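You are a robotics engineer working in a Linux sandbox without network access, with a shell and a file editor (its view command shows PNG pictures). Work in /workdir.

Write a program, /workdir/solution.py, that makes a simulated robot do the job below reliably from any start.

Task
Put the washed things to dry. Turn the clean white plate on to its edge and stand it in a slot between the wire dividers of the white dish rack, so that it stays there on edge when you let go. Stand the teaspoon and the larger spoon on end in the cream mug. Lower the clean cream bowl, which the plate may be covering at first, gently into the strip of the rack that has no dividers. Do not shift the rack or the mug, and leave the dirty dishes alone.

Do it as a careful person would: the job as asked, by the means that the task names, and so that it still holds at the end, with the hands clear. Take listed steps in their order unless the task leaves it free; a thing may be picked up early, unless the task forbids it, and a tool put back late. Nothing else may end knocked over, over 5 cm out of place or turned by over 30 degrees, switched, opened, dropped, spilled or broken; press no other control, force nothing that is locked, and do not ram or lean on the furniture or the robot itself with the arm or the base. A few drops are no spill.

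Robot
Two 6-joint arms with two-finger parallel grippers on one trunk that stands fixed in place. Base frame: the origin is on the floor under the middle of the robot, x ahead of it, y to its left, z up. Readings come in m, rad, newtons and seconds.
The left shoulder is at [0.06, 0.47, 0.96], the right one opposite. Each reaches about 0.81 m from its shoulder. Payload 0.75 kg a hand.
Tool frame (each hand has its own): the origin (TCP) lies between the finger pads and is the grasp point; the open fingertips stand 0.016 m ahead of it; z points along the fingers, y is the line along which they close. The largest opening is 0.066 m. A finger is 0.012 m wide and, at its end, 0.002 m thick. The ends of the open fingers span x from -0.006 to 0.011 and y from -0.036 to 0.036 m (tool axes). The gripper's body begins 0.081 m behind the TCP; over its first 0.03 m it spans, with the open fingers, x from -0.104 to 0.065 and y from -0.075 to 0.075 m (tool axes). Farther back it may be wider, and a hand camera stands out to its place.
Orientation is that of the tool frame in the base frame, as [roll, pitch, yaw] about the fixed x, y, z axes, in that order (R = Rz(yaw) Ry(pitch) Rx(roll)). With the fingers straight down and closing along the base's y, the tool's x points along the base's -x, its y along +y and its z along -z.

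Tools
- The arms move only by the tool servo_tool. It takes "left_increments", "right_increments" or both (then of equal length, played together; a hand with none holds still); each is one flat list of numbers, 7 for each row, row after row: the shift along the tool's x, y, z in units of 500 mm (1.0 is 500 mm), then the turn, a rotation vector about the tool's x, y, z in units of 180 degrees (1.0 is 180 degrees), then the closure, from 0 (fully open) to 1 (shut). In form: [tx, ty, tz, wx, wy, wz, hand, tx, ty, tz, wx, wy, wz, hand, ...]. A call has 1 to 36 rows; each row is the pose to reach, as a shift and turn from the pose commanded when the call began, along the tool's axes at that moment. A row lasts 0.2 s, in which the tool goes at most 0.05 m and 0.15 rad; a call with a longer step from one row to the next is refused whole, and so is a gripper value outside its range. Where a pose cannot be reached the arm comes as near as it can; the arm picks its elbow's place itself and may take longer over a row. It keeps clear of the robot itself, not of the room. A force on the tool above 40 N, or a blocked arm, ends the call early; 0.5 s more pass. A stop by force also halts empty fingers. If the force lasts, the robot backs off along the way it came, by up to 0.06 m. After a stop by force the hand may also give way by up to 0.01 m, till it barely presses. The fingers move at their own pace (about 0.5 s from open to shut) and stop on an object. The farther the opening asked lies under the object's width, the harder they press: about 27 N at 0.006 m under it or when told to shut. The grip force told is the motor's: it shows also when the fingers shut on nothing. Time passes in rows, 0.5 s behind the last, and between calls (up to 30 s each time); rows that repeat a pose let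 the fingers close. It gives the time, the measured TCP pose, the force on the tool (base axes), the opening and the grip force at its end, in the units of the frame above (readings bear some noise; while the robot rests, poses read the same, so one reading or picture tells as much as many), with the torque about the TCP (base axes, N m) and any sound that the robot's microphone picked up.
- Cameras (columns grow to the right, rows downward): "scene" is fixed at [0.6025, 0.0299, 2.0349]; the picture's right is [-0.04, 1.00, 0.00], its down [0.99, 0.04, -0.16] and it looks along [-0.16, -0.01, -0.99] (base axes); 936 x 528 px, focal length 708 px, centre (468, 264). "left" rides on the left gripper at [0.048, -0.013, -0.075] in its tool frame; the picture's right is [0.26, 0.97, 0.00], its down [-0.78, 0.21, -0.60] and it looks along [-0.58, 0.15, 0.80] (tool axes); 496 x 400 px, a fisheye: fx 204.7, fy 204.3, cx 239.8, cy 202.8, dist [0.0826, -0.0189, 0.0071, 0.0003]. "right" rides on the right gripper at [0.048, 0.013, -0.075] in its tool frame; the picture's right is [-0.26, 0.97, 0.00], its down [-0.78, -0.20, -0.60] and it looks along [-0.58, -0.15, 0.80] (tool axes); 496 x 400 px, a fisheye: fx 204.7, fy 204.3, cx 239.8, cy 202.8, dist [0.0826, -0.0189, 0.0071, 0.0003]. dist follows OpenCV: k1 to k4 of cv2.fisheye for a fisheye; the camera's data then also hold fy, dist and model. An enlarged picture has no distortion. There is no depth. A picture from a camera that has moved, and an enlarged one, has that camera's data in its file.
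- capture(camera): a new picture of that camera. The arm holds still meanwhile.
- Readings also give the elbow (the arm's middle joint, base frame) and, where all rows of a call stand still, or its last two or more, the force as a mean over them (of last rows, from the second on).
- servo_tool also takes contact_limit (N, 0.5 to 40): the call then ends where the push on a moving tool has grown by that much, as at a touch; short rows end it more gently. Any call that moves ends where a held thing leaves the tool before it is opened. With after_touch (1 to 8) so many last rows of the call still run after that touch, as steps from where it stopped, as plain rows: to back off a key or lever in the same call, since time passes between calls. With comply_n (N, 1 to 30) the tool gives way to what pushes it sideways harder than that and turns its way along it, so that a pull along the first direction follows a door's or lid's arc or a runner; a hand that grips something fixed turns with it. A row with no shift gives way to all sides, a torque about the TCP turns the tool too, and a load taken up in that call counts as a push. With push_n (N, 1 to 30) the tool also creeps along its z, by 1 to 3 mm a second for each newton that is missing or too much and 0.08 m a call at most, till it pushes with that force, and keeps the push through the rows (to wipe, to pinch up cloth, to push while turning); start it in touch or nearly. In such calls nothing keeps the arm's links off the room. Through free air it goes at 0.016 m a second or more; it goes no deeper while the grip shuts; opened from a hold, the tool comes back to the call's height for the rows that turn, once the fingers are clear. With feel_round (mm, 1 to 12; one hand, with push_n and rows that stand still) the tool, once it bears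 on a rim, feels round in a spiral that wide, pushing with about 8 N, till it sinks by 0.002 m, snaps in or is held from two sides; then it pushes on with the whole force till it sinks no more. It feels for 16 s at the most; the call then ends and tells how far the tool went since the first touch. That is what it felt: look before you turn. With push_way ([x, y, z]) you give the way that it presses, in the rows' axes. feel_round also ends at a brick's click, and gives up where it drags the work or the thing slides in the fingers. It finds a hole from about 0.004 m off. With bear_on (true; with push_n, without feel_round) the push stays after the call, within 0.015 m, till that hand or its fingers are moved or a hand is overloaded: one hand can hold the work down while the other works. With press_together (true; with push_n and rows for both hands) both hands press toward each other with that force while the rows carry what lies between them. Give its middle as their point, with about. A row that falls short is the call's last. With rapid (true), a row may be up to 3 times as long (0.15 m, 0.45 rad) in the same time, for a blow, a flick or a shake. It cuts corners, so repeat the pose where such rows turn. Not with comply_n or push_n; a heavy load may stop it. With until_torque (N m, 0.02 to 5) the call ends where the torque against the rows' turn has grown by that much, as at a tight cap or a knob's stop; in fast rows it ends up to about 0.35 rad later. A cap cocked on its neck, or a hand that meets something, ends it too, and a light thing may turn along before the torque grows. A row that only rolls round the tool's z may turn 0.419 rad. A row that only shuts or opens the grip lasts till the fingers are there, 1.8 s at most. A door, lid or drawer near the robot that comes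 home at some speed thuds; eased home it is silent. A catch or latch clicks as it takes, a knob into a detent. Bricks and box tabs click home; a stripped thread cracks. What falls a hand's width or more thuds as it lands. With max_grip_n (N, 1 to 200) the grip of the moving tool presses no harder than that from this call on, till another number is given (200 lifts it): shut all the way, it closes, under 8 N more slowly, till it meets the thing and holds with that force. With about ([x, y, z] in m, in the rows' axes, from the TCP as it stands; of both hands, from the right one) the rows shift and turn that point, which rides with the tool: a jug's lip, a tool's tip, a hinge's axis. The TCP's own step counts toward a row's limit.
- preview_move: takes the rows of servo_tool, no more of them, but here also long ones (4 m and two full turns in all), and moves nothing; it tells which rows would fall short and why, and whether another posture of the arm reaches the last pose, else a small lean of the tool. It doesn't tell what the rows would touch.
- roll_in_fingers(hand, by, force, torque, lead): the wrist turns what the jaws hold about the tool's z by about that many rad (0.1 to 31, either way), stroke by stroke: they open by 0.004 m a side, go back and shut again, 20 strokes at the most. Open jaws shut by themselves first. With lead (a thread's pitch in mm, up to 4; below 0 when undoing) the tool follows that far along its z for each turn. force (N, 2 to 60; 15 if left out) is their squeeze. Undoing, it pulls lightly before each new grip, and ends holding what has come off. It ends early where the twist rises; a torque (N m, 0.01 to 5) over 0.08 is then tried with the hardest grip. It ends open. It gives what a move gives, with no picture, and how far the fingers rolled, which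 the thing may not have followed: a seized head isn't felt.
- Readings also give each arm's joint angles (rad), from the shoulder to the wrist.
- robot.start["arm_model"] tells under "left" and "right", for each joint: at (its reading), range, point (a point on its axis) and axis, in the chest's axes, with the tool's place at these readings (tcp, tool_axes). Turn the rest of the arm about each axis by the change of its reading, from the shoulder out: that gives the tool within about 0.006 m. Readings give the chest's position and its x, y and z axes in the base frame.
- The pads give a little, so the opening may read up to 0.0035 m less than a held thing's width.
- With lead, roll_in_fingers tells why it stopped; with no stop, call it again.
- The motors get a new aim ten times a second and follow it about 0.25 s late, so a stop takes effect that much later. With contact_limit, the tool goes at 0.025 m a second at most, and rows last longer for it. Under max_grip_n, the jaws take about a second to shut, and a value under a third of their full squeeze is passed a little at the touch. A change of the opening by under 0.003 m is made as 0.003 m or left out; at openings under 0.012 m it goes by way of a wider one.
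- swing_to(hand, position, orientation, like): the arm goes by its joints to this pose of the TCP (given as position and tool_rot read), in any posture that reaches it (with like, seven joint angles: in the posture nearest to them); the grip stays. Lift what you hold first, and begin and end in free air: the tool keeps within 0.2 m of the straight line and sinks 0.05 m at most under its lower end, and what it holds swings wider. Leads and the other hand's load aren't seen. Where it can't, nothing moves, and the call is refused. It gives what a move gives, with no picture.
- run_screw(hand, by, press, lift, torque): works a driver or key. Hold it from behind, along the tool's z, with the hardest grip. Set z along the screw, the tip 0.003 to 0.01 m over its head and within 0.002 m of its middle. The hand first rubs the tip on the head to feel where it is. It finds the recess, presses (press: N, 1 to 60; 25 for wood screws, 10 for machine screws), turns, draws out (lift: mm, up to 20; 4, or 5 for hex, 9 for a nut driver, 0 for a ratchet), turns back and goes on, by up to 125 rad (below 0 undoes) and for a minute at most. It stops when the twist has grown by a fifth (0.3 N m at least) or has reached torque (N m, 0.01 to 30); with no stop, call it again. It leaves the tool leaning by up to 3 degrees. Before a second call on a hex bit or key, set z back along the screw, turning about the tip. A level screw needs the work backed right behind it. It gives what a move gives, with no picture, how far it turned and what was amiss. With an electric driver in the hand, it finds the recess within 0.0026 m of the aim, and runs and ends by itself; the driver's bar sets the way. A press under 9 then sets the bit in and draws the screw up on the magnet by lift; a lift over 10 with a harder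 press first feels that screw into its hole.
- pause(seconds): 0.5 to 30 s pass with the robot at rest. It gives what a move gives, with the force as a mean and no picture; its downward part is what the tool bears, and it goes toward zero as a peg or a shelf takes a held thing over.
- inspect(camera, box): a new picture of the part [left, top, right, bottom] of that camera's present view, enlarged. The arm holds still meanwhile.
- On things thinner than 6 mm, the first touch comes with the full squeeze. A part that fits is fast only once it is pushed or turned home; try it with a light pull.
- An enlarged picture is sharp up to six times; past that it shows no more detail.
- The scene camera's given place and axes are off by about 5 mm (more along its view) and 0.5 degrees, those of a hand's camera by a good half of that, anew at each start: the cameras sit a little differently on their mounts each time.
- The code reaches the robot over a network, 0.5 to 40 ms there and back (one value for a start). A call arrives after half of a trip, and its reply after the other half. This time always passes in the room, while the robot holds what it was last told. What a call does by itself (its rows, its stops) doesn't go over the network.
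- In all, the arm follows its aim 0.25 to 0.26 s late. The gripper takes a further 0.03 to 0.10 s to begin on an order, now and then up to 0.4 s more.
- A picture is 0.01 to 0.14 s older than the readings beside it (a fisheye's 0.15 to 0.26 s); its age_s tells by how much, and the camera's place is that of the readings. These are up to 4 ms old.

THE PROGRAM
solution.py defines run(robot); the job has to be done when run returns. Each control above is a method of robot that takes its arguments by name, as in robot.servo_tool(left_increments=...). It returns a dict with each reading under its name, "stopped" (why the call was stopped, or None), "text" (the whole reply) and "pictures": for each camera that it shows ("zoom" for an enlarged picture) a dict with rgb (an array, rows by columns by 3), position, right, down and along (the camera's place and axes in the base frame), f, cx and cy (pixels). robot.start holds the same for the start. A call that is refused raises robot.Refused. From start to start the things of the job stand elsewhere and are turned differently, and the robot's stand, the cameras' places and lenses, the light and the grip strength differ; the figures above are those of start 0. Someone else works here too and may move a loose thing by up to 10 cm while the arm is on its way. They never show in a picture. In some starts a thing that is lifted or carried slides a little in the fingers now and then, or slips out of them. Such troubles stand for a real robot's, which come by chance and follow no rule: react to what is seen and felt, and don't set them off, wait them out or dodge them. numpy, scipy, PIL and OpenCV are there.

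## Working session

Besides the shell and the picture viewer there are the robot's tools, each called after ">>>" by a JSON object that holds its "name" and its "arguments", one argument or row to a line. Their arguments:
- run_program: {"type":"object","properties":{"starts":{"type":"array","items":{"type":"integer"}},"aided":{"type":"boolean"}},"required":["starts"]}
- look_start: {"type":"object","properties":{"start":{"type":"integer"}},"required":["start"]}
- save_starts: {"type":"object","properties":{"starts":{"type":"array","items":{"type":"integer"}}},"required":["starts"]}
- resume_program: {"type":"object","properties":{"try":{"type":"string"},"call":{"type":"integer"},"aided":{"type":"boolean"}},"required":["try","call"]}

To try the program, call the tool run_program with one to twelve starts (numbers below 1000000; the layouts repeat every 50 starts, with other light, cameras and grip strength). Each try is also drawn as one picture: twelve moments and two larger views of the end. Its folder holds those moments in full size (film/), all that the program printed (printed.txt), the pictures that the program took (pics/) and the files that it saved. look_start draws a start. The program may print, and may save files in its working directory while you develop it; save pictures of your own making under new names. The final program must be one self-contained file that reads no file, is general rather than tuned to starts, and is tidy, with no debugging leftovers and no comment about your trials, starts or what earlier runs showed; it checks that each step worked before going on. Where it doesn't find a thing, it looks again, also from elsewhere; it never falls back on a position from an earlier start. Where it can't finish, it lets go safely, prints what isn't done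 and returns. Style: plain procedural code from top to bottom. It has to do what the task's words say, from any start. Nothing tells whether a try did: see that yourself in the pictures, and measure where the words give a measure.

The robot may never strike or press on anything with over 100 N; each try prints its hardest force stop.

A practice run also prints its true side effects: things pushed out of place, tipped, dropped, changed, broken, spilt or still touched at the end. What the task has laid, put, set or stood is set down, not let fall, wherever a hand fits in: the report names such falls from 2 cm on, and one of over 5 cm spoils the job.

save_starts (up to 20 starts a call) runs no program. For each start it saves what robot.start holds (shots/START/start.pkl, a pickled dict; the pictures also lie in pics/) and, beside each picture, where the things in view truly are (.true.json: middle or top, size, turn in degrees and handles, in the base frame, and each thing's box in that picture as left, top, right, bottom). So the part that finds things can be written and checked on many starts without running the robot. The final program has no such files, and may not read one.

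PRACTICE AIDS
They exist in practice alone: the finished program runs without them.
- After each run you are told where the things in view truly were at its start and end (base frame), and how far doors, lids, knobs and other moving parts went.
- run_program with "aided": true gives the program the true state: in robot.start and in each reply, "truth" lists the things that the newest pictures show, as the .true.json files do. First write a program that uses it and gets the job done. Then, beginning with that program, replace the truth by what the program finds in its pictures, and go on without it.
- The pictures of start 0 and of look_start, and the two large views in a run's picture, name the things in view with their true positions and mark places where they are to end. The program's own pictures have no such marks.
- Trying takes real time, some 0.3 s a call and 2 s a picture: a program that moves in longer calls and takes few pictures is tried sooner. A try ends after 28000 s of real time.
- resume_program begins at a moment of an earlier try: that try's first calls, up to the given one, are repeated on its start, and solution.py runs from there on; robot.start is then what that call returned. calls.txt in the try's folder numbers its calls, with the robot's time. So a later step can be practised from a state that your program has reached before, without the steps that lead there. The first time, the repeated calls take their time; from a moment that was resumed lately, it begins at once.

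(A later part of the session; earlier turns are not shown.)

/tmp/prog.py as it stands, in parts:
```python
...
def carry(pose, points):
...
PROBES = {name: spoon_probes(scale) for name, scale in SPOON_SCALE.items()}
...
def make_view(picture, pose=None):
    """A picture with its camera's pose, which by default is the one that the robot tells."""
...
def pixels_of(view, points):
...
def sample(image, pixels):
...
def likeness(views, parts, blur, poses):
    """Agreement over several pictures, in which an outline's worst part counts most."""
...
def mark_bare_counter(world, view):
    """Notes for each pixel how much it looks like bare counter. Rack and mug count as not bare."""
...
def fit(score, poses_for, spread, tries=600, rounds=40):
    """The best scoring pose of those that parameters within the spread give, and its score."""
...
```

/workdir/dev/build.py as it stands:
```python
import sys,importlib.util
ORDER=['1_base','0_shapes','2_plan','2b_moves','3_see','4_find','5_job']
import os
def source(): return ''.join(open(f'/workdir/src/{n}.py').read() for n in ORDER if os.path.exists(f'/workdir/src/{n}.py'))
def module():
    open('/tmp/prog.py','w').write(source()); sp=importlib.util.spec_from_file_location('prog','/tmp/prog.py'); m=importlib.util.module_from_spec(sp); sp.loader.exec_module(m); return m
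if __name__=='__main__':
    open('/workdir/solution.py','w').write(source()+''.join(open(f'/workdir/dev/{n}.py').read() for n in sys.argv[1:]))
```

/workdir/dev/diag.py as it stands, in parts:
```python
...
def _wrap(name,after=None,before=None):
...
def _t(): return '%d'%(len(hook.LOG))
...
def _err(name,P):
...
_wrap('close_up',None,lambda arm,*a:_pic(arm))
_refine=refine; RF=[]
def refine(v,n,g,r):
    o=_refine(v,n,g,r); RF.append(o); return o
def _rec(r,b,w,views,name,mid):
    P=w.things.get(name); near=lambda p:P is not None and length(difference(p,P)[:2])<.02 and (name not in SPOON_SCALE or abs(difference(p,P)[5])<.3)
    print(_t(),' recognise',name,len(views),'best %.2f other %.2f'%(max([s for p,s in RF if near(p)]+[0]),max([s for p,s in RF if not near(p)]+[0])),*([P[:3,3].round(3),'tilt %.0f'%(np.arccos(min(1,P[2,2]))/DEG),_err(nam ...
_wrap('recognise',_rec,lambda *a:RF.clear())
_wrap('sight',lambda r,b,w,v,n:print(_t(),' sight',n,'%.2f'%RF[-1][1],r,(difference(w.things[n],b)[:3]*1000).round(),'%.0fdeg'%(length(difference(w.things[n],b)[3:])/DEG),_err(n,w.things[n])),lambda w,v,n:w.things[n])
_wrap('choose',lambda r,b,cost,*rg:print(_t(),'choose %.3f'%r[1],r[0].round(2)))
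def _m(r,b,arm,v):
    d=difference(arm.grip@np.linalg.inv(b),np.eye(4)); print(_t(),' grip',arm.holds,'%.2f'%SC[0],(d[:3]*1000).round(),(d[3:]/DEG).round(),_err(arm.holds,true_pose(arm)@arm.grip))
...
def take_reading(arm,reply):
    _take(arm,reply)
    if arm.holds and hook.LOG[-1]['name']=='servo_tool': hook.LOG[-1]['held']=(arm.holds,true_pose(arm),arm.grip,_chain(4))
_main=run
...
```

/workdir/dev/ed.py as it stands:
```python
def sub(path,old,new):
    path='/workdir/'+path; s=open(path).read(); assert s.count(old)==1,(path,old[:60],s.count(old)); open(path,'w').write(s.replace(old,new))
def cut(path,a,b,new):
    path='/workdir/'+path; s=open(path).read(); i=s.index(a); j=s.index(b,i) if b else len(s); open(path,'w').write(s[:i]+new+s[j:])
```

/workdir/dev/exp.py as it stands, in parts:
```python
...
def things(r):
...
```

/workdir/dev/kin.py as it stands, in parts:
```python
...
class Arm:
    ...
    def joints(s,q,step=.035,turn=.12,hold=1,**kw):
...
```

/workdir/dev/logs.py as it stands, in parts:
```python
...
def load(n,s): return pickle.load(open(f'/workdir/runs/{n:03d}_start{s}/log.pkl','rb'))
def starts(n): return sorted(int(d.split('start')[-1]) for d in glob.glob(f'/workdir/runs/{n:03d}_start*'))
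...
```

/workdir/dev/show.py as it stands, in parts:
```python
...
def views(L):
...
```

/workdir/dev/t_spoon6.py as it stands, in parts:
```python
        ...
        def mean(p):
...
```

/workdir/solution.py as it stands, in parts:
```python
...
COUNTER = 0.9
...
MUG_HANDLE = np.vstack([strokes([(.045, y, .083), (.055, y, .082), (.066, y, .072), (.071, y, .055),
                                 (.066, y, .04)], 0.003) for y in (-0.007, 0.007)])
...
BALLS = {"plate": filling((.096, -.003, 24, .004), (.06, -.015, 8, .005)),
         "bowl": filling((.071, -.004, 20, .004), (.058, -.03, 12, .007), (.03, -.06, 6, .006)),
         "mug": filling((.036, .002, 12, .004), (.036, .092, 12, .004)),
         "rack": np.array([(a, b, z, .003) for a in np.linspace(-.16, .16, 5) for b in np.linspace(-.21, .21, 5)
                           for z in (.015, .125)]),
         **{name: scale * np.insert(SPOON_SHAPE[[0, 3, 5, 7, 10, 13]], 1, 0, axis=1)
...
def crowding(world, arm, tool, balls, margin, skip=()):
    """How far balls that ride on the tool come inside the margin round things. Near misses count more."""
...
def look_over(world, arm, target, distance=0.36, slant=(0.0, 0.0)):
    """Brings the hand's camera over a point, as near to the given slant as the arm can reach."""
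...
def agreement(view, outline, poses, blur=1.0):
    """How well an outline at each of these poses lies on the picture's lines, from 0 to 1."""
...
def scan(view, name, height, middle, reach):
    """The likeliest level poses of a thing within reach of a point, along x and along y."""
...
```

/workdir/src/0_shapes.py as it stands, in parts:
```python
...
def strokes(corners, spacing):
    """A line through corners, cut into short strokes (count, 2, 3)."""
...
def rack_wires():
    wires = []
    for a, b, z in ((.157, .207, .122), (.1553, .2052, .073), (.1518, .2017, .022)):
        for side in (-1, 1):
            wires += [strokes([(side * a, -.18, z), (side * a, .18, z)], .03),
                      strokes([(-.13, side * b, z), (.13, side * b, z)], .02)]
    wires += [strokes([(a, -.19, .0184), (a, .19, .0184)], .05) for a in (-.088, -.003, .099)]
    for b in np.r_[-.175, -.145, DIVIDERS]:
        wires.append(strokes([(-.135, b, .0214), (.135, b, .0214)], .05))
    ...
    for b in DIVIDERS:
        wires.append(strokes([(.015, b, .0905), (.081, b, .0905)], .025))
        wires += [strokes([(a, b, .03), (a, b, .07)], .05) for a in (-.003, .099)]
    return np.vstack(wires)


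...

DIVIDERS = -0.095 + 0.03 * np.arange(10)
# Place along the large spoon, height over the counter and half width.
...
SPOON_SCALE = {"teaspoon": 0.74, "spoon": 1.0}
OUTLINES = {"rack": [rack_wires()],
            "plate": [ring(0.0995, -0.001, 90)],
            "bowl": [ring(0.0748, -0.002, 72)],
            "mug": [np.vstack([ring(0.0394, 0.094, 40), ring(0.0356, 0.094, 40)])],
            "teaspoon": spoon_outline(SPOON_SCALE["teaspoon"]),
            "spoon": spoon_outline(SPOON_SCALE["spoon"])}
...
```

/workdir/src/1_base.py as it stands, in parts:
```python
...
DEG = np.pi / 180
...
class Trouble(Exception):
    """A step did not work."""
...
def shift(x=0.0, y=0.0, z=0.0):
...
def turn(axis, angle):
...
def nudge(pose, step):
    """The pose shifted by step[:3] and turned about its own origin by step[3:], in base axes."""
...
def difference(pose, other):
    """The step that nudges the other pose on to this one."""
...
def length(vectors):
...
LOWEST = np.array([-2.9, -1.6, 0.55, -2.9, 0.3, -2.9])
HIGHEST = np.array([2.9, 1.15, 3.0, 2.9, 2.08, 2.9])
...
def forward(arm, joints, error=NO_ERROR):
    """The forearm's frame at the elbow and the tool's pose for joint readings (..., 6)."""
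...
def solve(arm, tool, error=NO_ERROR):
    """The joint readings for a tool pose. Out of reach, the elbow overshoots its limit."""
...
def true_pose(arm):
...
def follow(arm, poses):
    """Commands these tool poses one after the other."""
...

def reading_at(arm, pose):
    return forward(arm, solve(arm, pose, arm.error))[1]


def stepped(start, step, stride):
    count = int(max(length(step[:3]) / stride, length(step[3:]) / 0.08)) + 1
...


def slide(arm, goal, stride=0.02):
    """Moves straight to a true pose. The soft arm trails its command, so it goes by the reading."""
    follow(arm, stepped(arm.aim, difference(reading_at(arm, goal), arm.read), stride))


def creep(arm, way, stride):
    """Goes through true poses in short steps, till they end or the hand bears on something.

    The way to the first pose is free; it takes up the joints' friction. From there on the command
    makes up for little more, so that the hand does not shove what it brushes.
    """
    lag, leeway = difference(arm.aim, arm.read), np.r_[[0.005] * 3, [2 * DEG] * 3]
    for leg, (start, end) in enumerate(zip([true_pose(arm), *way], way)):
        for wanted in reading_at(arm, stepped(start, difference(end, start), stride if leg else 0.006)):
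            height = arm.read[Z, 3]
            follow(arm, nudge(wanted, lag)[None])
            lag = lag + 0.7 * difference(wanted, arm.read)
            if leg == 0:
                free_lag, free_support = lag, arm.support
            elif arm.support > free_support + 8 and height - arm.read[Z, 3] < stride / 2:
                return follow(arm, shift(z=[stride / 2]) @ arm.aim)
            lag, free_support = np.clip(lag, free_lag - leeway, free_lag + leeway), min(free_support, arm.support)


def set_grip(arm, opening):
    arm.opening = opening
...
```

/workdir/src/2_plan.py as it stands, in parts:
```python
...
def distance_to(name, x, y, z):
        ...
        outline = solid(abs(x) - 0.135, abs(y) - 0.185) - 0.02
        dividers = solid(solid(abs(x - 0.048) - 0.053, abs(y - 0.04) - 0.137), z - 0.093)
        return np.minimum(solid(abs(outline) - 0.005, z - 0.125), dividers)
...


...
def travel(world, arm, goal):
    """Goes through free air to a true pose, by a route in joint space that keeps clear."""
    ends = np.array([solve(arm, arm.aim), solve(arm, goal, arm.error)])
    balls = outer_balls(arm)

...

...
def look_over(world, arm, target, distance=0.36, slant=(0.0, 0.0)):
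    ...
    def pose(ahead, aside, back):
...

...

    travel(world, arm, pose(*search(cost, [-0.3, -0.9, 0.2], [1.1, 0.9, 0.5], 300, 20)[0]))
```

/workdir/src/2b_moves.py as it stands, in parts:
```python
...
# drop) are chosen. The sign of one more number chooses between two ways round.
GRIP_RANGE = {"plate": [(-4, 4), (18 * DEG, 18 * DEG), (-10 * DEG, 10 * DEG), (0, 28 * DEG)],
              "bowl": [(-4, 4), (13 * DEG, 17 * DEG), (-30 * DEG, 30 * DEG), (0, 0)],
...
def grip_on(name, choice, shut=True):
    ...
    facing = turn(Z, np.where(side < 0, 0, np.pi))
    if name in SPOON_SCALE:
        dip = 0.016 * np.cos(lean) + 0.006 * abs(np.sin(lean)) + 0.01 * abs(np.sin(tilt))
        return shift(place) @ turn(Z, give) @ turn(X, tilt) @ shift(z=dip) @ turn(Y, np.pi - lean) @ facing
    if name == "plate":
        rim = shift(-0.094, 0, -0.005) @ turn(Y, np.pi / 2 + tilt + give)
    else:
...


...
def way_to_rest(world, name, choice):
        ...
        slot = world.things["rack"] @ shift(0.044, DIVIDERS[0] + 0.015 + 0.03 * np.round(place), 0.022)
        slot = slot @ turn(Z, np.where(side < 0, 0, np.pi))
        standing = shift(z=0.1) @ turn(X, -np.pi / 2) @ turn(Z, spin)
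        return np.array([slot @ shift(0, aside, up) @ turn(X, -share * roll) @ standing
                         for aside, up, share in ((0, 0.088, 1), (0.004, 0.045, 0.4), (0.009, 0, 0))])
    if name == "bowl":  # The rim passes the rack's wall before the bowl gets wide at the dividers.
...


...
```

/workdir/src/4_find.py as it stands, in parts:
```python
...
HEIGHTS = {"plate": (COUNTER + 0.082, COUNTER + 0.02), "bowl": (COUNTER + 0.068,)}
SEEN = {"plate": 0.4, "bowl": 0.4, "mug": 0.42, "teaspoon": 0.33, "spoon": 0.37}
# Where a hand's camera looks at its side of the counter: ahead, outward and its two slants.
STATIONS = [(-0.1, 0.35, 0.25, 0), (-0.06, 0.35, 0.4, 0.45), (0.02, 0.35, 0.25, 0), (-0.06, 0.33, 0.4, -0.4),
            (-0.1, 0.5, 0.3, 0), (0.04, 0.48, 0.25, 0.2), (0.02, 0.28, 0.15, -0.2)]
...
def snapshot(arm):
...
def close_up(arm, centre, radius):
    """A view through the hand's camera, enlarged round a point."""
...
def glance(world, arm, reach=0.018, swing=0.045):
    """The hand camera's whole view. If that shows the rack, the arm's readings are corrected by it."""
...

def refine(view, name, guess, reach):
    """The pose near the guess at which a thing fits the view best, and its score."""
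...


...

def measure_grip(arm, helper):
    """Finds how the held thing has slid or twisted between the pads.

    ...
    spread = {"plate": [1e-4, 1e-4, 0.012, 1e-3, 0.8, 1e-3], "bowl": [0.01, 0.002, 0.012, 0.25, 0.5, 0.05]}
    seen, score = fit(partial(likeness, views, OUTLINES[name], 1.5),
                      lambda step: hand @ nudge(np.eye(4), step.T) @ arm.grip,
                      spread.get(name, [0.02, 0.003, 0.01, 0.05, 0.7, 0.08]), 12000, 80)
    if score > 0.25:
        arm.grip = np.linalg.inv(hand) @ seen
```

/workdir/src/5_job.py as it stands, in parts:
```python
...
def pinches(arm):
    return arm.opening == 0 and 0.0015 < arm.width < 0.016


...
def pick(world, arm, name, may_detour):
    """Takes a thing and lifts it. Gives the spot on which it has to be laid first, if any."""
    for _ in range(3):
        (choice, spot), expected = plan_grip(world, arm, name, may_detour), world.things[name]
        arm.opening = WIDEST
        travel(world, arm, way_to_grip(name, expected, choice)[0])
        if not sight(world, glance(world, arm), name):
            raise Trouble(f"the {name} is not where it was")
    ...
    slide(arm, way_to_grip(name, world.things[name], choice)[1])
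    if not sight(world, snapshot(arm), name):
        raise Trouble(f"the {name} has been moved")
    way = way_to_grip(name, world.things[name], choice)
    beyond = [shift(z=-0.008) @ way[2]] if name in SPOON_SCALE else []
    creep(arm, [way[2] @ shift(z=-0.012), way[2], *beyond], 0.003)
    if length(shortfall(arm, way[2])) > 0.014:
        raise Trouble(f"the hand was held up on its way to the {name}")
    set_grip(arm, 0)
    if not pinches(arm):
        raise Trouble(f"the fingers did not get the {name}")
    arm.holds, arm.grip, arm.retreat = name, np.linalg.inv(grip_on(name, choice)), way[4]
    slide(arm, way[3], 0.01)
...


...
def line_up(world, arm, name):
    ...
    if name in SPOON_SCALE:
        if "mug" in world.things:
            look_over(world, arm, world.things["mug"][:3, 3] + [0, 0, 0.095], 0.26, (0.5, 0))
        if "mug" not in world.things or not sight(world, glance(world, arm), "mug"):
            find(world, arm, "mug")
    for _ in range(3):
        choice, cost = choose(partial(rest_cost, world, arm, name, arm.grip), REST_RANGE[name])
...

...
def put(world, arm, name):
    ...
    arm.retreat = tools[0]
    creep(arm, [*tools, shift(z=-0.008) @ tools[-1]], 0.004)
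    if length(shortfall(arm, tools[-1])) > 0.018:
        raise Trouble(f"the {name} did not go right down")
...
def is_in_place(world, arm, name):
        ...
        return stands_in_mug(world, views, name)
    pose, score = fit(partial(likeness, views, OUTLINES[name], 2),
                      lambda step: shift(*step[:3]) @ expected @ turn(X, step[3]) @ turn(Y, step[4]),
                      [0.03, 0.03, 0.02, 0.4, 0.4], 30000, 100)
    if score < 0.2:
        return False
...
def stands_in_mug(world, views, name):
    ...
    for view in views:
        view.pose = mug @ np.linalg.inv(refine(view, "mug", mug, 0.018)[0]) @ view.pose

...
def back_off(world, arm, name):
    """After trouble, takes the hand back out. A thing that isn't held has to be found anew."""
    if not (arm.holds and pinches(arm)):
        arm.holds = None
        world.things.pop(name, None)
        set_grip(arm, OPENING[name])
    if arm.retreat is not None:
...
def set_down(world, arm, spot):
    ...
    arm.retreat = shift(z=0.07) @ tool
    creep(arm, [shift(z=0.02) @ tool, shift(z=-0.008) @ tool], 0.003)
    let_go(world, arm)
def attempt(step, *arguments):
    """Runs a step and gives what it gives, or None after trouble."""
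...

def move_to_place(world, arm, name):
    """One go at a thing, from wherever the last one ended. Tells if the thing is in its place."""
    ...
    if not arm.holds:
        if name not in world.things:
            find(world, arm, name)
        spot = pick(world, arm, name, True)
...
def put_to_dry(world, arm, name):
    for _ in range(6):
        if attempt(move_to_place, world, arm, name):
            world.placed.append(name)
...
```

```bash
cd /workdir
PYTHONPATH=dev python3 - <<'EOF'
from ed import *
import logs
print(logs.load(18,4)[0]['reply']['arm_model']['left']['range'])
cut('src/1_base.py','def reading_at(','def stepped(','''def joints_for(arm, pose):
    """The joint readings that bring the hand to a true pose, or as near to it as is safe."""
    return np.clip(solve(arm, pose, arm.error), LOWEST - 0.1, HIGHEST + 0.1)


''')
cut('src/1_base.py','def slide(','def set_grip(','''def slide(arm, goal, stride=0.02):
    """Moves straight to a true pose. The soft arm trails its command, so it goes by the reading."""
    follow(arm, stepped(arm.aim, difference(forward(arm, joints_for(arm, goal))[1], arm.read), stride))


def creep(arm, way, stride, touch):
    """Feels its way through true poses, stride millimetres at a time, till they end or it is held up.

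    Friction alone can stall the arm for some steps, so only on the last millimetres, where a touch
    is expected, does it stop at the first sign of one.
    """
    legs = zip([true_pose(arm), *way], way)
    path = np.vstack([stepped(start, difference(end, start), 0.001) for start, end in legs])
    done = stalls = 0
    while done < len(path) - 2:
        support = arm.support
        slide(arm, path[min(done + stride, len(path) - 1)])
        nearest = length(path[:, :3, 3] - true_pose(arm)[:3, 3]).argmin()
        done, stalls = max(done, nearest), stalls + 1 if nearest < done + stride / 3 else 0
        if stalls > 6 or len(path) - done < touch and (stalls > 1 or arm.support > support + 8):
            return follow(arm, shift(z=[stride / 1000]) @ arm.aim)


''')
sub('src/2_plan.py','solve(arm, goal, arm.error)])','joints_for(arm, goal)])')
sub('src/2_plan.py','[-0.3, -0.9, 0.2], [1.1, 0.9, 0.5], 300, 20','[-0.3, -1.25, 0.2], [1.1, 1.25, 0.75], 600, 30')
sub('src/2_plan.py','z - 0.093)','z - 0.099)')
sub('src/0_shapes.py','''        wires.append(strokes([(.015, b, .0905), (.081, b, .0905)], .025))
        wires += [strokes([(a, b, .03), (a, b, .07)], .05) for a in (-.003, .099)]''','''        wires.append(strokes([(.015, b - .0045, .096), (.081, b - .0045, .096)], .025))
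        wires += [strokes([(a, b - .0003, .03), (a, b - .0027, .075)], .05) for a in (-.003, .099)]''')
sub('src/2b_moves.py','(18 * DEG, 18 * DEG)','(19.4 * DEG, 19.4 * DEG)')
sub('src/2b_moves.py','''0.022)
        slot = slot @ turn(Z, np.where(side < 0, 0, np.pi))''','''0.024)
        slot = slot @ turn(X, DIVIDER_LEAN) @ turn(Z, np.where(side < 0, 0, np.pi))''')
sub('src/2b_moves.py','((0, 0.088, 1), (0.004, 0.045, 0.4), (0.009, 0, 0))','((0, 0.088, 1), (0.001, 0.062, 0.8), (0.008, 0.025, 0), (0.009, 0, 0))')
sub('src/0_shapes.py','DIVIDERS = -0.095 + 0.03 * np.arange(10)','DIVIDERS, DIVIDER_LEAN = -0.095 + 0.03 * np.arange(10), 3.2 * DEG')
sub('src/5_job.py','''    beyond = [shift(z=-0.008) @ way[2]] if name in SPOON_SCALE else []
    creep(arm, [way[2] @ shift(z=-0.012), way[2], *beyond], 0.003)
''','''    if name in SPOON_SCALE:
        creep(arm, [way[2] @ shift(z=-0.012), way[2], shift(z=-0.008) @ way[2]], 2, 14)
    else:
        creep(arm, [way[2] @ shift(z=-0.015), way[2]], 4, 4)
''')
sub('src/5_job.py','''    creep(arm, [*tools, shift(z=-0.008) @ tools[-1]], 0.004)
''','''    beyond = [] if name in SPOON_SCALE else [shift(z=-0.006) @ tools[-1]]
    creep(arm, [*tools, *beyond], 4, 13)
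''')
sub('src/5_job.py','''    if not pinches(arm):
        raise Trouble(f"the {name} has left the fingers")
''','')
sub('src/5_job.py','shift(z=-0.008) @ tool], 0.003)','shift(z=-0.004) @ tool], 3, 10)')
sub('src/5_job.py','0.0015 < arm.width','0.0008 < arm.width')
L=logs.load(18,1); print([L[i]['reply']['left_gripper_width'] for i in range(54,60) if 'reply' in L[i]])
EOF
cat > dev/t_held.py <<'EOF'
"""in-hand measurement offline"""
import sys; sys.path.insert(0,'/workdir/dev')
from show import *
NM={'plate':'side plate','bowl':'cereal bowl'}; OFF={'plate':shift(z=-.01),'bowl':shift(z=-.034),'spoon':shift(z=.009),'teaspoon':shift(z=.007)}
def cases(r,s):
    L=load(r,s); F=L[-1]['fix']; P=[p for p in views(L) if p['tag'].startswith('measure_grip')]; k=0
    while k<len(P):
        h0=[e for e in L[:P[k]['i']] if 'held' in e][-1]['held']; h1=[e for e in L[:P[k+1]['i']] if 'held' in e][-1]['held']; name=h1[0]; n=2 if name=='plate' else 3
        o=[e for e in L[:P[k]['i']] if e['name']=='note' and e.get('holds')][-1]
        t=P[k+1]['truth'].get(NM.get(name,name)) or P[k+n-1]['truth'].get(NM.get(name,name))
        yield dict(s=s,i=P[k]['i'],name=name,start=o['hand'],hand=h1[1],grip=h1[2],views=[p['view'] for p in P[k:k+n]],t=t,F=F); k+=n
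SP={"plate": [1e-4, 1e-4, 0.012, 1e-3, 0.8, 1e-3], "bowl": [0.01, 0.002, 0.012, 0.25, 0.5, 0.05]}
def run(c,mode,blur):
    V=[make_view(v.picture,v.pose) for v in c['views']]; hand=c['hand']; name=c['name']
    if mode=='diff': V[0].image=V[1].image=V[1].image-V[0].image+128
    V[0].pose=hand@np.linalg.inv(c['start'])@V[0].pose
    if mode=='one': V=V[1:]
    seen,sc=fit(partial(likeness,V,OUTLINES[name],blur),lambda st:hand@nudge(np.eye(4),st.T)@c['grip'],SP.get(name,[0.02,0.003,0.01,0.05,0.7,0.08]),12000,80)
    return '%.2f %s'%(sc,(((c['F']@seen@OFF[name])[:3,3]-c['t']['centre'])*1000).round().astype(int))
if __name__=='__main__':
  for s in starts(int(sys.argv[1])):
    for c in cases(int(sys.argv[1]),s):
        if c['name'] in sys.argv[2:] and c['t']: print(s,c['i'],c['name'],'|'.join(run(c,m,b) for m,b in(('diff',1.5),('diff',3),('plain',1.5),('plain',3))))
EOF
python3 dev/t_held.py 18 plate bowl
```

```text
1 110 plate 0.32 [ 1 -4 -1]|0.42 [ 1 -4 -2]|0.29 [ 2 -4  0]|0.29 [ 1 -5 -3]
1 140 plate 0.31 [ 1 -3 -5]|0.40 [ 0 -4 -7]|0.30 [ 1 -3 -5]|0.34 [ 1 -3 -5]
1 165 plate 0.33 [ 0 -4 -5]|0.48 [-1 -5 -8]|0.29 [-1 -6 -9]|0.32 [-1 -6 -8]
1 191 plate 0.36 [ 2 -3 -4]|0.45 [ 2 -3 -5]|0.35 [ 3 -3 -5]|0.38 [ 2 -3 -4]
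1 216 plate 0.35 [ 1 -2 -6]|0.47 [ 0 -2 -6]|0.35 [ 1 -3 -6]|0.37 [ 1 -3 -7]
4 63 plate 0.25 [-1 -2  1]|0.34 [-1 -3 -3]|0.24 [-1 -2  1]|0.26 [-1 -2  1]
4 529 bowl 0.43 [ 0  0 -3]|0.40 [ 2  2 -3]|0.43 [ 0  0 -3]|0.37 [ 2  2 -3]
4 543 bowl 0.42 [ 0 -3 -5]|0.39 [ 2 -2 -6]|0.39 [ 0 -3 -5]|0.36 [ 1 -1 -6]
9 66 plate 0.23 [-5 -4  1]|0.29 [-4 -4  1]|0.25 [-13  -3   2]|0.25 [-4 -3  3]
9 91 plate 0.29 [-3 -2 -1]|0.38 [-3 -2  0]|0.27 [-3 -2 -1]|0.31 [-3 -2  0]
9 121 plate 0.39 [-3 -2  2]|0.43 [-3 -3 -1]|0.33 [-3 -2  1]|0.35 [-2 -2  1]
22 60 plate 0.21 [-8 -3 -1]|0.31 [-1 -4 -2]|0.22 [-11  -3  -2]|0.26 [-9 -2  1]
22 87 plate 0.23 [ 3 -1 -1]|0.29 [ 3 -2 -1]|0.23 [-10   0   1]|0.24 [ 2 -2 -1]Traceback (most recent call last):
  File "<stdin>", line 2, in <module>
  File "/workdir/dev/logs.py", line 1, in <module>
    import pickle,glob,numpy as np,cv2,sys
ModuleNotFoundError: No module named 'cv2'
```

```bash
cd /workdir && echo $PYTHONPATH; cat > /tmp/e.py <<'EOF'
import sys; sys.path.insert(0,'/workdir/dev')
from ed import *
import logs
print(logs.load(18,4)[0]['reply']['arm_model']['left']['range'])
cut('src/1_base.py','def reading_at(','def stepped(','''def joints_for(arm, pose):
    """The joint readings that bring the hand to a true pose, or as near to it as is safe."""
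    return np.clip(solve(arm, pose, arm.error), LOWEST - 0.1, HIGHEST + 0.1)


''')
cut('src/1_base.py','def slide(','def set_grip(','''def slide(arm, goal, stride=0.02):
    """Moves straight to a true pose. The soft arm trails its command, so it goes by the reading."""
    follow(arm, stepped(arm.aim, difference(forward(arm, joints_for(arm, goal))[1], arm.read), stride))


def creep(arm, way, stride, touch):
    """Feels its way through true poses, stride millimetres at a time, till they end or it is held up.

    Friction alone can stall the arm for some steps, so only on the last millimetres, where a touch
    is expected, does it stop at the first sign of one.
    """
    legs = zip([true_pose(arm), *way], way)
    path = np.vstack([stepped(start, difference(end, start), 0.001) for start, end in legs])
    done = stalls = 0
    while done < len(path) - 2:
        support = arm.support
        slide(arm, path[min(done + stride, len(path) - 1)])
        nearest = length(path[:, :3, 3] - true_pose(arm)[:3, 3]).argmin()
        done, stalls = max(done, nearest), stalls + 1 if nearest < done + stride / 3 else 0
        if stalls > 6 or len(path) - done < touch and (stalls > 1 or arm.support > support + 8):
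            return follow(arm, shift(z=[stride / 1000]) @ arm.aim)


''')
sub('src/2_plan.py','solve(arm, goal, arm.error)])','joints_for(arm, goal)])')
sub('src/2_plan.py','[-0.3, -0.9, 0.2], [1.1, 0.9, 0.5], 300, 20','[-0.3, -1.25, 0.2], [1.1, 1.25, 0.75], 600, 30')
sub('src/2_plan.py','z - 0.093)','z - 0.099)')
sub('src/0_shapes.py','''        wires.append(strokes([(.015, b, .0905), (.081, b, .0905)], .025))
        wires += [strokes([(a, b, .03), (a, b, .07)], .05) for a in (-.003, .099)]''','''        wires.append(strokes([(.015, b - .0045, .096), (.081, b - .0045, .096)], .025))
        wires += [strokes([(a, b - .0003, .03), (a, b - .0027, .075)], .05) for a in (-.003, .099)]''')
sub('src/2b_moves.py','(18 * DEG, 18 * DEG)','(19.4 * DEG, 19.4 * DEG)')
sub('src/2b_moves.py','''0.022)
        slot = slot @ turn(Z, np.where(side < 0, 0, np.pi))''','''0.024)
        slot = slot @ turn(X, DIVIDER_LEAN) @ turn(Z, np.where(side < 0, 0, np.pi))''')
sub('src/2b_moves.py','((0, 0.088, 1), (0.004, 0.045, 0.4), (0.009, 0, 0))','((0, 0.088, 1), (0.001, 0.062, 0.8), (0.008, 0.025, 0), (0.009, 0, 0))')
sub('src/0_shapes.py','DIVIDERS = -0.095 + 0.03 * np.arange(10)','DIVIDERS, DIVIDER_LEAN = -0.095 + 0.03 * np.arange(10), 3.2 * DEG')
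sub('src/5_job.py','''    beyond = [shift(z=-0.008) @ way[2]] if name in SPOON_SCALE else []
    creep(arm, [way[2] @ shift(z=-0.012), way[2], *beyond], 0.003)
''','''    if name in SPOON_SCALE:
        creep(arm, [way[2] @ shift(z=-0.012), way[2], shift(z=-0.008) @ way[2]], 2, 14)
    else:
        creep(arm, [way[2] @ shift(z=-0.015), way[2]], 4, 4)
''')
sub('src/5_job.py','''    creep(arm, [*tools, shift(z=-0.008) @ tools[-1]], 0.004)
''','''    beyond = [] if name in SPOON_SCALE else [shift(z=-0.006) @ tools[-1]]
    creep(arm, [*tools, *beyond], 4, 13)
''')
sub('src/5_job.py','''    if not pinches(arm):
        raise Trouble(f"the {name} has left the fingers")
''','')
sub('src/5_job.py','shift(z=-0.008) @ tool], 0.003)','shift(z=-0.004) @ tool], 3, 10)')
sub('src/5_job.py','0.0015 < arm.width','0.0008 < arm.width')
L=logs.load(18,1); print([L[i]['reply']['left_gripper_width'] for i in range(54,60) if 'reply' in L[i]])
EOF
python3 /tmp/e.py; python3 dev/t_held.py 18 spoon teaspoon;  python3 dev/show.py 18 4 253,257,388,392,159,163
```

```text
[[-3.05433, 3.05433], [-1.81514, 1.22173], [0.0, 0.0], [0.03491, 3.10669], [-3.05433, 3.05433], [-1.8326, 2.19911], [-3.05433, 3.05433]]
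[0.036, 0.036, 0.036, 0.0, 0.036, 0.036]
1 356 teaspoon 0.39 [  2  -2 -11]|0.32 [  3  -2 -13]|0.46 [  1  -2 -11]|0.38 [  2  -1 -10]
1 447 spoon 0.30 [-2  3  2]|0.30 [-1  6  7]|0.32 [-2  1 -1]|0.27 [-10 -14  13]
4 192 teaspoon 0.36 [ 5  2 -4]|0.36 [ 7  5 -4]|0.35 [ 6  3 -6]|0.37 [ 6  2 -8]
4 423 spoon 0.44 [ 6  1 -4]|0.41 [ 5  2 -4]|0.43 [ 6  2 -4]|0.42 [ 7  2 -4]
22 244 teaspoon 0.45 [ 6 -1  3]|0.41 [ 7 -1  8]|0.37 [ 5 -2  4]|0.32 [ 6 -1 -3]
```

View /workdir/view/a.png

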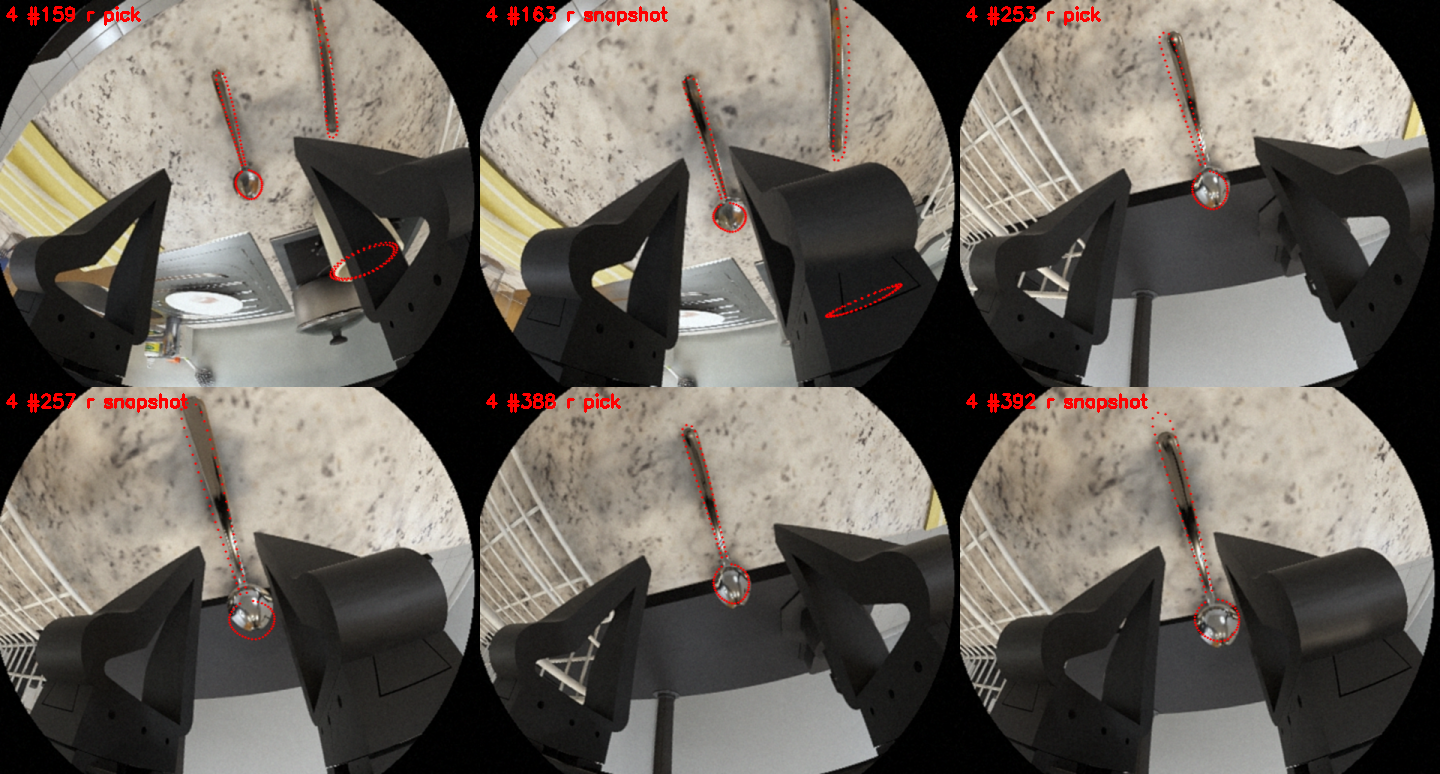

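```bash
cd /workdir && cat > dev/t_sight.py <<'EOF'
import sys; sys.path.insert(0,'/workdir/dev')
from show import *
def data(runs):
  for r in runs:
    for s in starts(r):
        L=load(r,s); F=L[-1]['fix']
        for p in views(L):
            if p['cam']=='right' and ('pick<' in p['tag']) and not p['zoom']:
                th=p['note']['things']; h=p['note']['hand'][:3,3]
                n=min((k for k in SPOON_SCALE if k in th and th[k][2,3]<.905),key=lambda k:length(np.cross(th[k][:3,3]-h,p['note']['hand'][:3,2])))
                t=p['truth'].get(n)
                if t: yield r,s,p['i'],n,p['view'],th,np.linalg.inv(F)@shift(*t['centre'][:2],.9)@turn(Z,t['yaw']*DEG),p['tag'][:4]
def variants(v,n):
    return {'now':partial(spoon_likeness,v,n),'e1':partial(likeness,[v],OUTLINES[n],1.),'e1.5':partial(likeness,[v],OUTLINES[n],1.5),'mix':partial(mix,v,n)}
def mix(v,n,poses):
    bare=sample(v.bare,pixels_of(v,carry(poses.reshape(-1,4,4),PROBES[n][:4].reshape(-1,3)))).reshape(-1,4,24).mean(-1)
    return .7*likeness([v],OUTLINES[n],1.,poses)+.3*(bare[:,::3].min(1)-bare[:,1:3].mean(1))
if __name__=='__main__':
  rng=np.random.default_rng(0)
  for r,s,i,n,v,th,T,tag in data(eval(sys.argv[1])):
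    mark_bare_counter(SimpleNamespace(things=th),v); out=''
    a=rng.uniform(0,7,4); neg=[shift(.05*np.cos(x),.05*np.sin(x))@T for x in a]
    for k,f in variants(v,n).items():
        g=lambda G:fit(f,lambda st:shift(*st[:2])@G@turn(Z,st[2]),[.018,.018,.15],1000,20)
        P,sc=g(T); d=np.linalg.inv(T)@P; out+='| %.2f/%.2f %3.0f %2.0f '%(sc,max(g(G)[1] for G in neg),d[0,3]*1000,d[1,3]*1000)
    print(r,s,i,n[:3],tag,out)
EOF
python3 dev/t_sight.py "[18]"
```

```text
18 1 281 tea pick | 0.29/0.17   6 -3 | 0.34/0.26   6 -3 | 0.33/0.26   6 -3 | 0.31/0.17   6 -3 
18 1 285 tea snap | 0.27/0.13   3 -4 | 0.36/0.19   3 -5 | 0.35/0.21   5 -5 | 0.29/0.17   3 -4 
18 1 323 tea pick | 0.47/0.12  -2  0 | 0.42/0.23  10 -1 | 0.39/0.22  10 -1 | 0.42/0.15  10 -1 
18 1 327 tea snap | 0.36/0.17  -8  1 | 0.42/0.19   9 -1 | 0.41/0.20  10 -1 | 0.40/0.19   9 -1 
18 1 415 spo pick | 0.30/0.21 -14 -1 | 0.45/0.19   5 -0 | 0.44/0.17   6 -0 | 0.45/0.20   5 -1 
18 1 419 spo snap | 0.31/0.25 -18  1 | 0.43/0.22   3  0 | 0.40/0.23   3  1 | 0.43/0.25   3  0 
18 4 132 tea pick | 0.49/0.17   4  2 | 0.49/0.22   7  1 | 0.48/0.20   4  1 | 0.47/0.23   6  1 
18 4 136 tea snap | 0.31/0.11  11  2 | 0.47/0.16  13  2 | 0.48/0.19  13  2 | 0.37/0.11  12  2 
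18 4 159 tea pick | 0.52/0.08   2  1 | 0.51/0.19   3  0 | 0.52/0.19   2  0 | 0.50/0.11   2  1 
18 4 163 tea snap | 0.41/0.16  -2  1 | 0.50/0.22  -1  1 | 0.53/0.23  -2  1 | 0.45/0.21  -2  1 
18 4 253 spo pick | 0.32/0.07  -4  3 | 0.53/0.13  -5  3 | 0.54/0.13  -3  2 | 0.53/0.07  -5  3 
18 4 257 spo snap | 0.27/0.23  -9  0 | 0.48/0.27 -14  4 | 0.48/0.27 -14  4 | 0.49/0.33 -14  4 
18 4 388 spo pick | 0.30/0.10 -12 -2 | 0.48/0.21   6 -2 | 0.48/0.21   7 -2 | 0.48/0.08   5 -2 
18 4 392 spo snap | 0.30/0.27 -15 -5 | 0.47/0.28  -1 -2 | 0.47/0.28  -2 -3 | 0.45/0.32  -1 -2 
18 9 184 tea pick | 0.50/0.15   3 -3 | 0.43/0.19   3 -2 | 0.39/0.19   4 -2 | 0.54/0.16   3 -2 
18 9 188 tea snap | 0.47/0.18  -3 -2 | 0.46/0.22  -3 -2 | 0.42/0.20  -3 -2 | 0.52/0.22  -3 -2 
18 9 231 tea pick | 0.46/0.10  -1 -2 | 0.48/0.20  -0 -3 | 0.46/0.18   0 -3 | 0.42/0.14   0 -2 
18 9 235 tea snap | 0.35/0.20 -14 -1 | 0.41/0.25  -6 -3 | 0.40/0.23  -7 -3 | 0.36/0.22 -10 -1 
18 22 156 tea pick | 0.33/0.15 -17  2 | 0.45/0.23  -3  0 | 0.41/0.26  -4  0 | 0.36/0.14  -4  2 
18 22 160 tea pick | 0.40/0.17  -4  4 | 0.39/0.33  -2  2 | 0.37/0.35  -1  2 | 0.37/0.23  -2  2 
18 22 163 tea pick | 0.37/0.19  -3  3 | 0.35/0.12  -1  2 | 0.33/0.13  -1  2 | 0.34/0.15  -2  3 
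18 22 167 tea snap | 0.30/0.17   0  1 | 0.33/0.20  -3  2 | 0.29/0.21   2  1 | 0.26/0.14  -3  1 
18 22 209 tea pick | 0.39/0.13  -5 -1 | 0.48/0.20  -4 -0 | 0.48/0.18  -5 -0 | 0.40/0.08  -4 -0 
18 22 213 tea snap | 0.44/0.22  -8 -1 | 0.39/0.24  -7 -2 | 0.38/0.22  -7 -2 | 0.39/0.22  -7 -1 
```

```bash
cd /workdir && cat > /tmp/e.py <<'EOF'
import sys; sys.path.insert(0,'/workdir/dev')
from ed import *
cut('src/4_find.py','def refine(','def measure_grip(','''def refine(score, name, guess, reach):
    """The best scoring pose near a guess, at the same tilt, and its score."""
    spread = [reach, reach, 0.005 if name in HEIGHTS else 1e-4, 8 * reach if name in SPOON_SCALE else 1e-4]
    return fit(score, lambda step: shift(*step[:3]) @ guess @ turn(Z, step[3]), spread, int(5e6 * reach ** 2), 25)


def locate_dish(views, name, guess):
    """The pose near a guess, at whatever tilt, on which several views agree best, and its score."""
    return fit(partial(likeness, views, OUTLINES[name], 3),
               lambda step: shift(*step[:3]) @ guess @ turn(X, step[3]) @ turn(Y, step[4]),
               [0.03, 0.03, 0.025, 0.45, 0.45], 20000, 100)


def recognise(world, views, name, middle, unsure):
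    """The pose of a thing on which two of the views agree best, or None. It mustn't lie in sure things."""
    def is_free(pose):
        return crowding(world, world.arms[0], pose, BALLS[name], -0.001, ("counter", "room", *unsure)) == 0

    for view in views:
        mark_bare_counter(world, view)
    scores = [partial(spoon_likeness, view, name) if name in SPOON_SCALE else
              partial(likeness, [view], OUTLINES[name], 1.2) for view in views]
    guesses = [refine(score, name, guess, 0.008) for view, score in zip(views, scores)
               for height in HEIGHTS.get(name, [COUNTER]) for guess in scan(view, name, height, middle, 0.3)]
    guesses.sort(key=lambda guess: -guess[1])
    best, least = None, SEEN[name]
    for pose, value in guesses:
        if value > least and is_free(pose):
            fits = [refine(score, name, pose, 0.008) for score in scores]
            value = np.sort([value for _, value in fits])[-2:].mean()
            if value > least:
                best, least, best_fits = pose, value, fits
    if best is None and name in HEIGHTS:
        askew = [locate_dish(views, name, pose) for pose, _ in guesses[:6]]
        return max((found for found in askew if found[1] > 0.35 and is_free(found[0])),
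                   key=lambda found: found[1], default=[None])[0]
    if best is not None and name == "mug":
        spins = turn(Z, np.arange(0, 360, 3) * DEG)
        votes = sum(value * agreement(view, MUG_HANDLE, pose @ spins) for view, (pose, value) in zip(views, best_fits))
        return best @ spins[votes.argmax()]
    return best


def find(world, arm, name):
    """Looks for a thing, and for its neighbours, from ever more places."""
    names = ("plate", "bowl") if name in HEIGHTS else ("mug", "spoon", "teaspoon")
    names = [other for other in names if other == name or other not in (*world.placed, arm.holds)]
    views = world.survey = []
    for ahead, outward, *slant in STATIONS:
        target = world.middle + [ahead, outward * arm.outward, 0.01]
        look_over(world, arm, target, 0.4, (slant[0], -arm.outward * slant[1]))
        glance(world, arm)
        views.append(close_up(arm, target + [0.04, 0, 0], 0.21))
        if len(views) in (3, 5, 7):
            unsure = {*names, *world.placed}
            for other in names:
                pose = recognise(world, views, other, world.middle + [0, 0.4 * arm.outward, 0], unsure)
                if pose is not None:
                    world.things[other] = pose
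                    unsure.remove(other)
            if name not in unsure and "mug" not in unsure:
                if name in HEIGHTS:
                    world.left_limit = world.things[name][Y, 3] + 0.19
                return
    raise Trouble(f"the {name if name in unsure else 'mug'} is not to be seen")


def sight(world, view, name, reach):
    """Tells if a view from nearby shows a thing within reach of where it was, and notes where exactly."""
    pose, score = refine(partial(likeness, [view], OUTLINES[name], 1.0), name, world.things[name], reach)
    if score > 0.75 * SEEN[name]:
        world.things[name] = pose
    return score > 0.75 * SEEN[name]


''')
sub('src/4_find.py','SEEN = {"plate": 0.4, "bowl": 0.4, "mug": 0.42, "teaspoon": 0.33, "spoon": 0.37}','SEEN = {"plate": 0.55, "bowl": 0.48, "mug": 0.45, "teaspoon": 0.34, "spoon": 0.37}')
sub('src/4_find.py','OUTLINES[name], 1.5),\n                      lambda step: hand @ nudge','OUTLINES[name], 3 if name == "plate" else 1.5),\n                      lambda step: hand @ nudge')
sub('src/4_find.py','    if score > 0.25:\n        arm.grip','    if score > 0.22:\n        arm.grip')
sub('src/5_job.py','sight(world, glance(world, arm), name)','sight(world, glance(world, arm), name, 0.018)')
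sub('src/5_job.py','sight(world, snapshot(arm), name)','sight(world, snapshot(arm), name, 0.008)')
cut('src/5_job.py','        if "mug" in world.things:\n','    for _ in range(3):\n        choice, cost','''        look_over(world, arm, world.things["mug"][:3, 3] + [0, 0, 0.095], 0.26, (0.5, 0))
        if not sight(world, glance(world, arm), "mug", 0.018):
            find(world, arm, "mug")
''')
cut('src/5_job.py','    pose, score = fit(partial(likeness, views, OUTLINES[name], 2),','    if score < 0.2:','''    pose, score = locate_dish(views, name, expected)
''')
sub('src/5_job.py','''        view.pose = mug @ np.linalg.inv(refine(view, "mug", mug, 0.018)[0]) @ view.pose''','''        seen, _ = refine(partial(likeness, [view], OUTLINES["mug"], 1.2), "mug", mug, 0.018)
        view.pose = mug @ np.linalg.inv(seen) @ view.pose''')
sub('src/5_job.py','''    """After trouble, takes the hand back out. A thing that isn't held has to be found anew."""''','''    """After trouble, takes the hand back out."""''')
sub('src/5_job.py','''        world.things.pop(name, None)
''','')
sub('src/5_job.py','def move_to_place(world, arm, name):','def move_to_place(world, arm, name, again):')
sub('src/5_job.py','        if name not in world.things:\n            find','        if again or name not in world.things:\n            find')
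sub('src/5_job.py','''    for _ in range(6):
        if attempt(move_to_place, world, arm, name):''','''    for go in range(6):
        if attempt(move_to_place, world, arm, name, go > 0):''')
sub('src/5_job.py','creep(arm, [*tools, *beyond], 4, 13)','creep(arm, [*tools, *beyond], 4, 15)')
cut('dev/diag.py','_refine=refine;',"_wrap('choose'",'''_refine=refine; RF=[]
def refine(v,n,g,r):
    o=_refine(v,n,g,r); RF.append(o); return o
def _rec(P,b,w,views,name,mid,uns):
    near=lambda p:P is not None and length(difference(p,P)[:2])<.02 and (name not in SPOON_SCALE or abs(difference(p,P)[5])<.3)
    print(_t(),' recognise',name,len(views),'best %.2f other %.2f'%(max([s for p,s in RF if near(p)]+[0]),max([s for p,s in RF if not near(p)]+[0])),*([P[:3,3].round(3),'tilt %.0f'%(np.arccos(min(1,P[2,2]))/DEG),_err(name,P)] if P is not None else ['NONE']),*(['askew %.2f'%max(LD)] if LD else []))
LD=[]; _wrap('locate_dish',lambda r,*a:LD.append(r[1]))
_wrap('recognise',_rec,lambda *a:(RF.clear(),LD.clear()))
_wrap('sight',lambda r,b,w,v,n,_:print(_t(),' sight',n,'%.2f'%RF[-1][1],r,(difference(w.things[n],b)[:3]*1000).round(),'%.0fdeg'%(length(difference(w.things[n],b)[3:])/DEG),_err(n,w.things[n])),lambda w,v,n,_:w.things[n])
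''')
EOF
python3 /tmp/e.py; sed -i "s/_chain(4))$/_chain(5))/" dev/diag.py; python3 dev/build.py diag; python3 -m pyflakes solution.py 2>/dev/null | head; python3 -c "import ast;ast.parse(open('/workdir/solution.py').read())"
```

```text
(no output)
```

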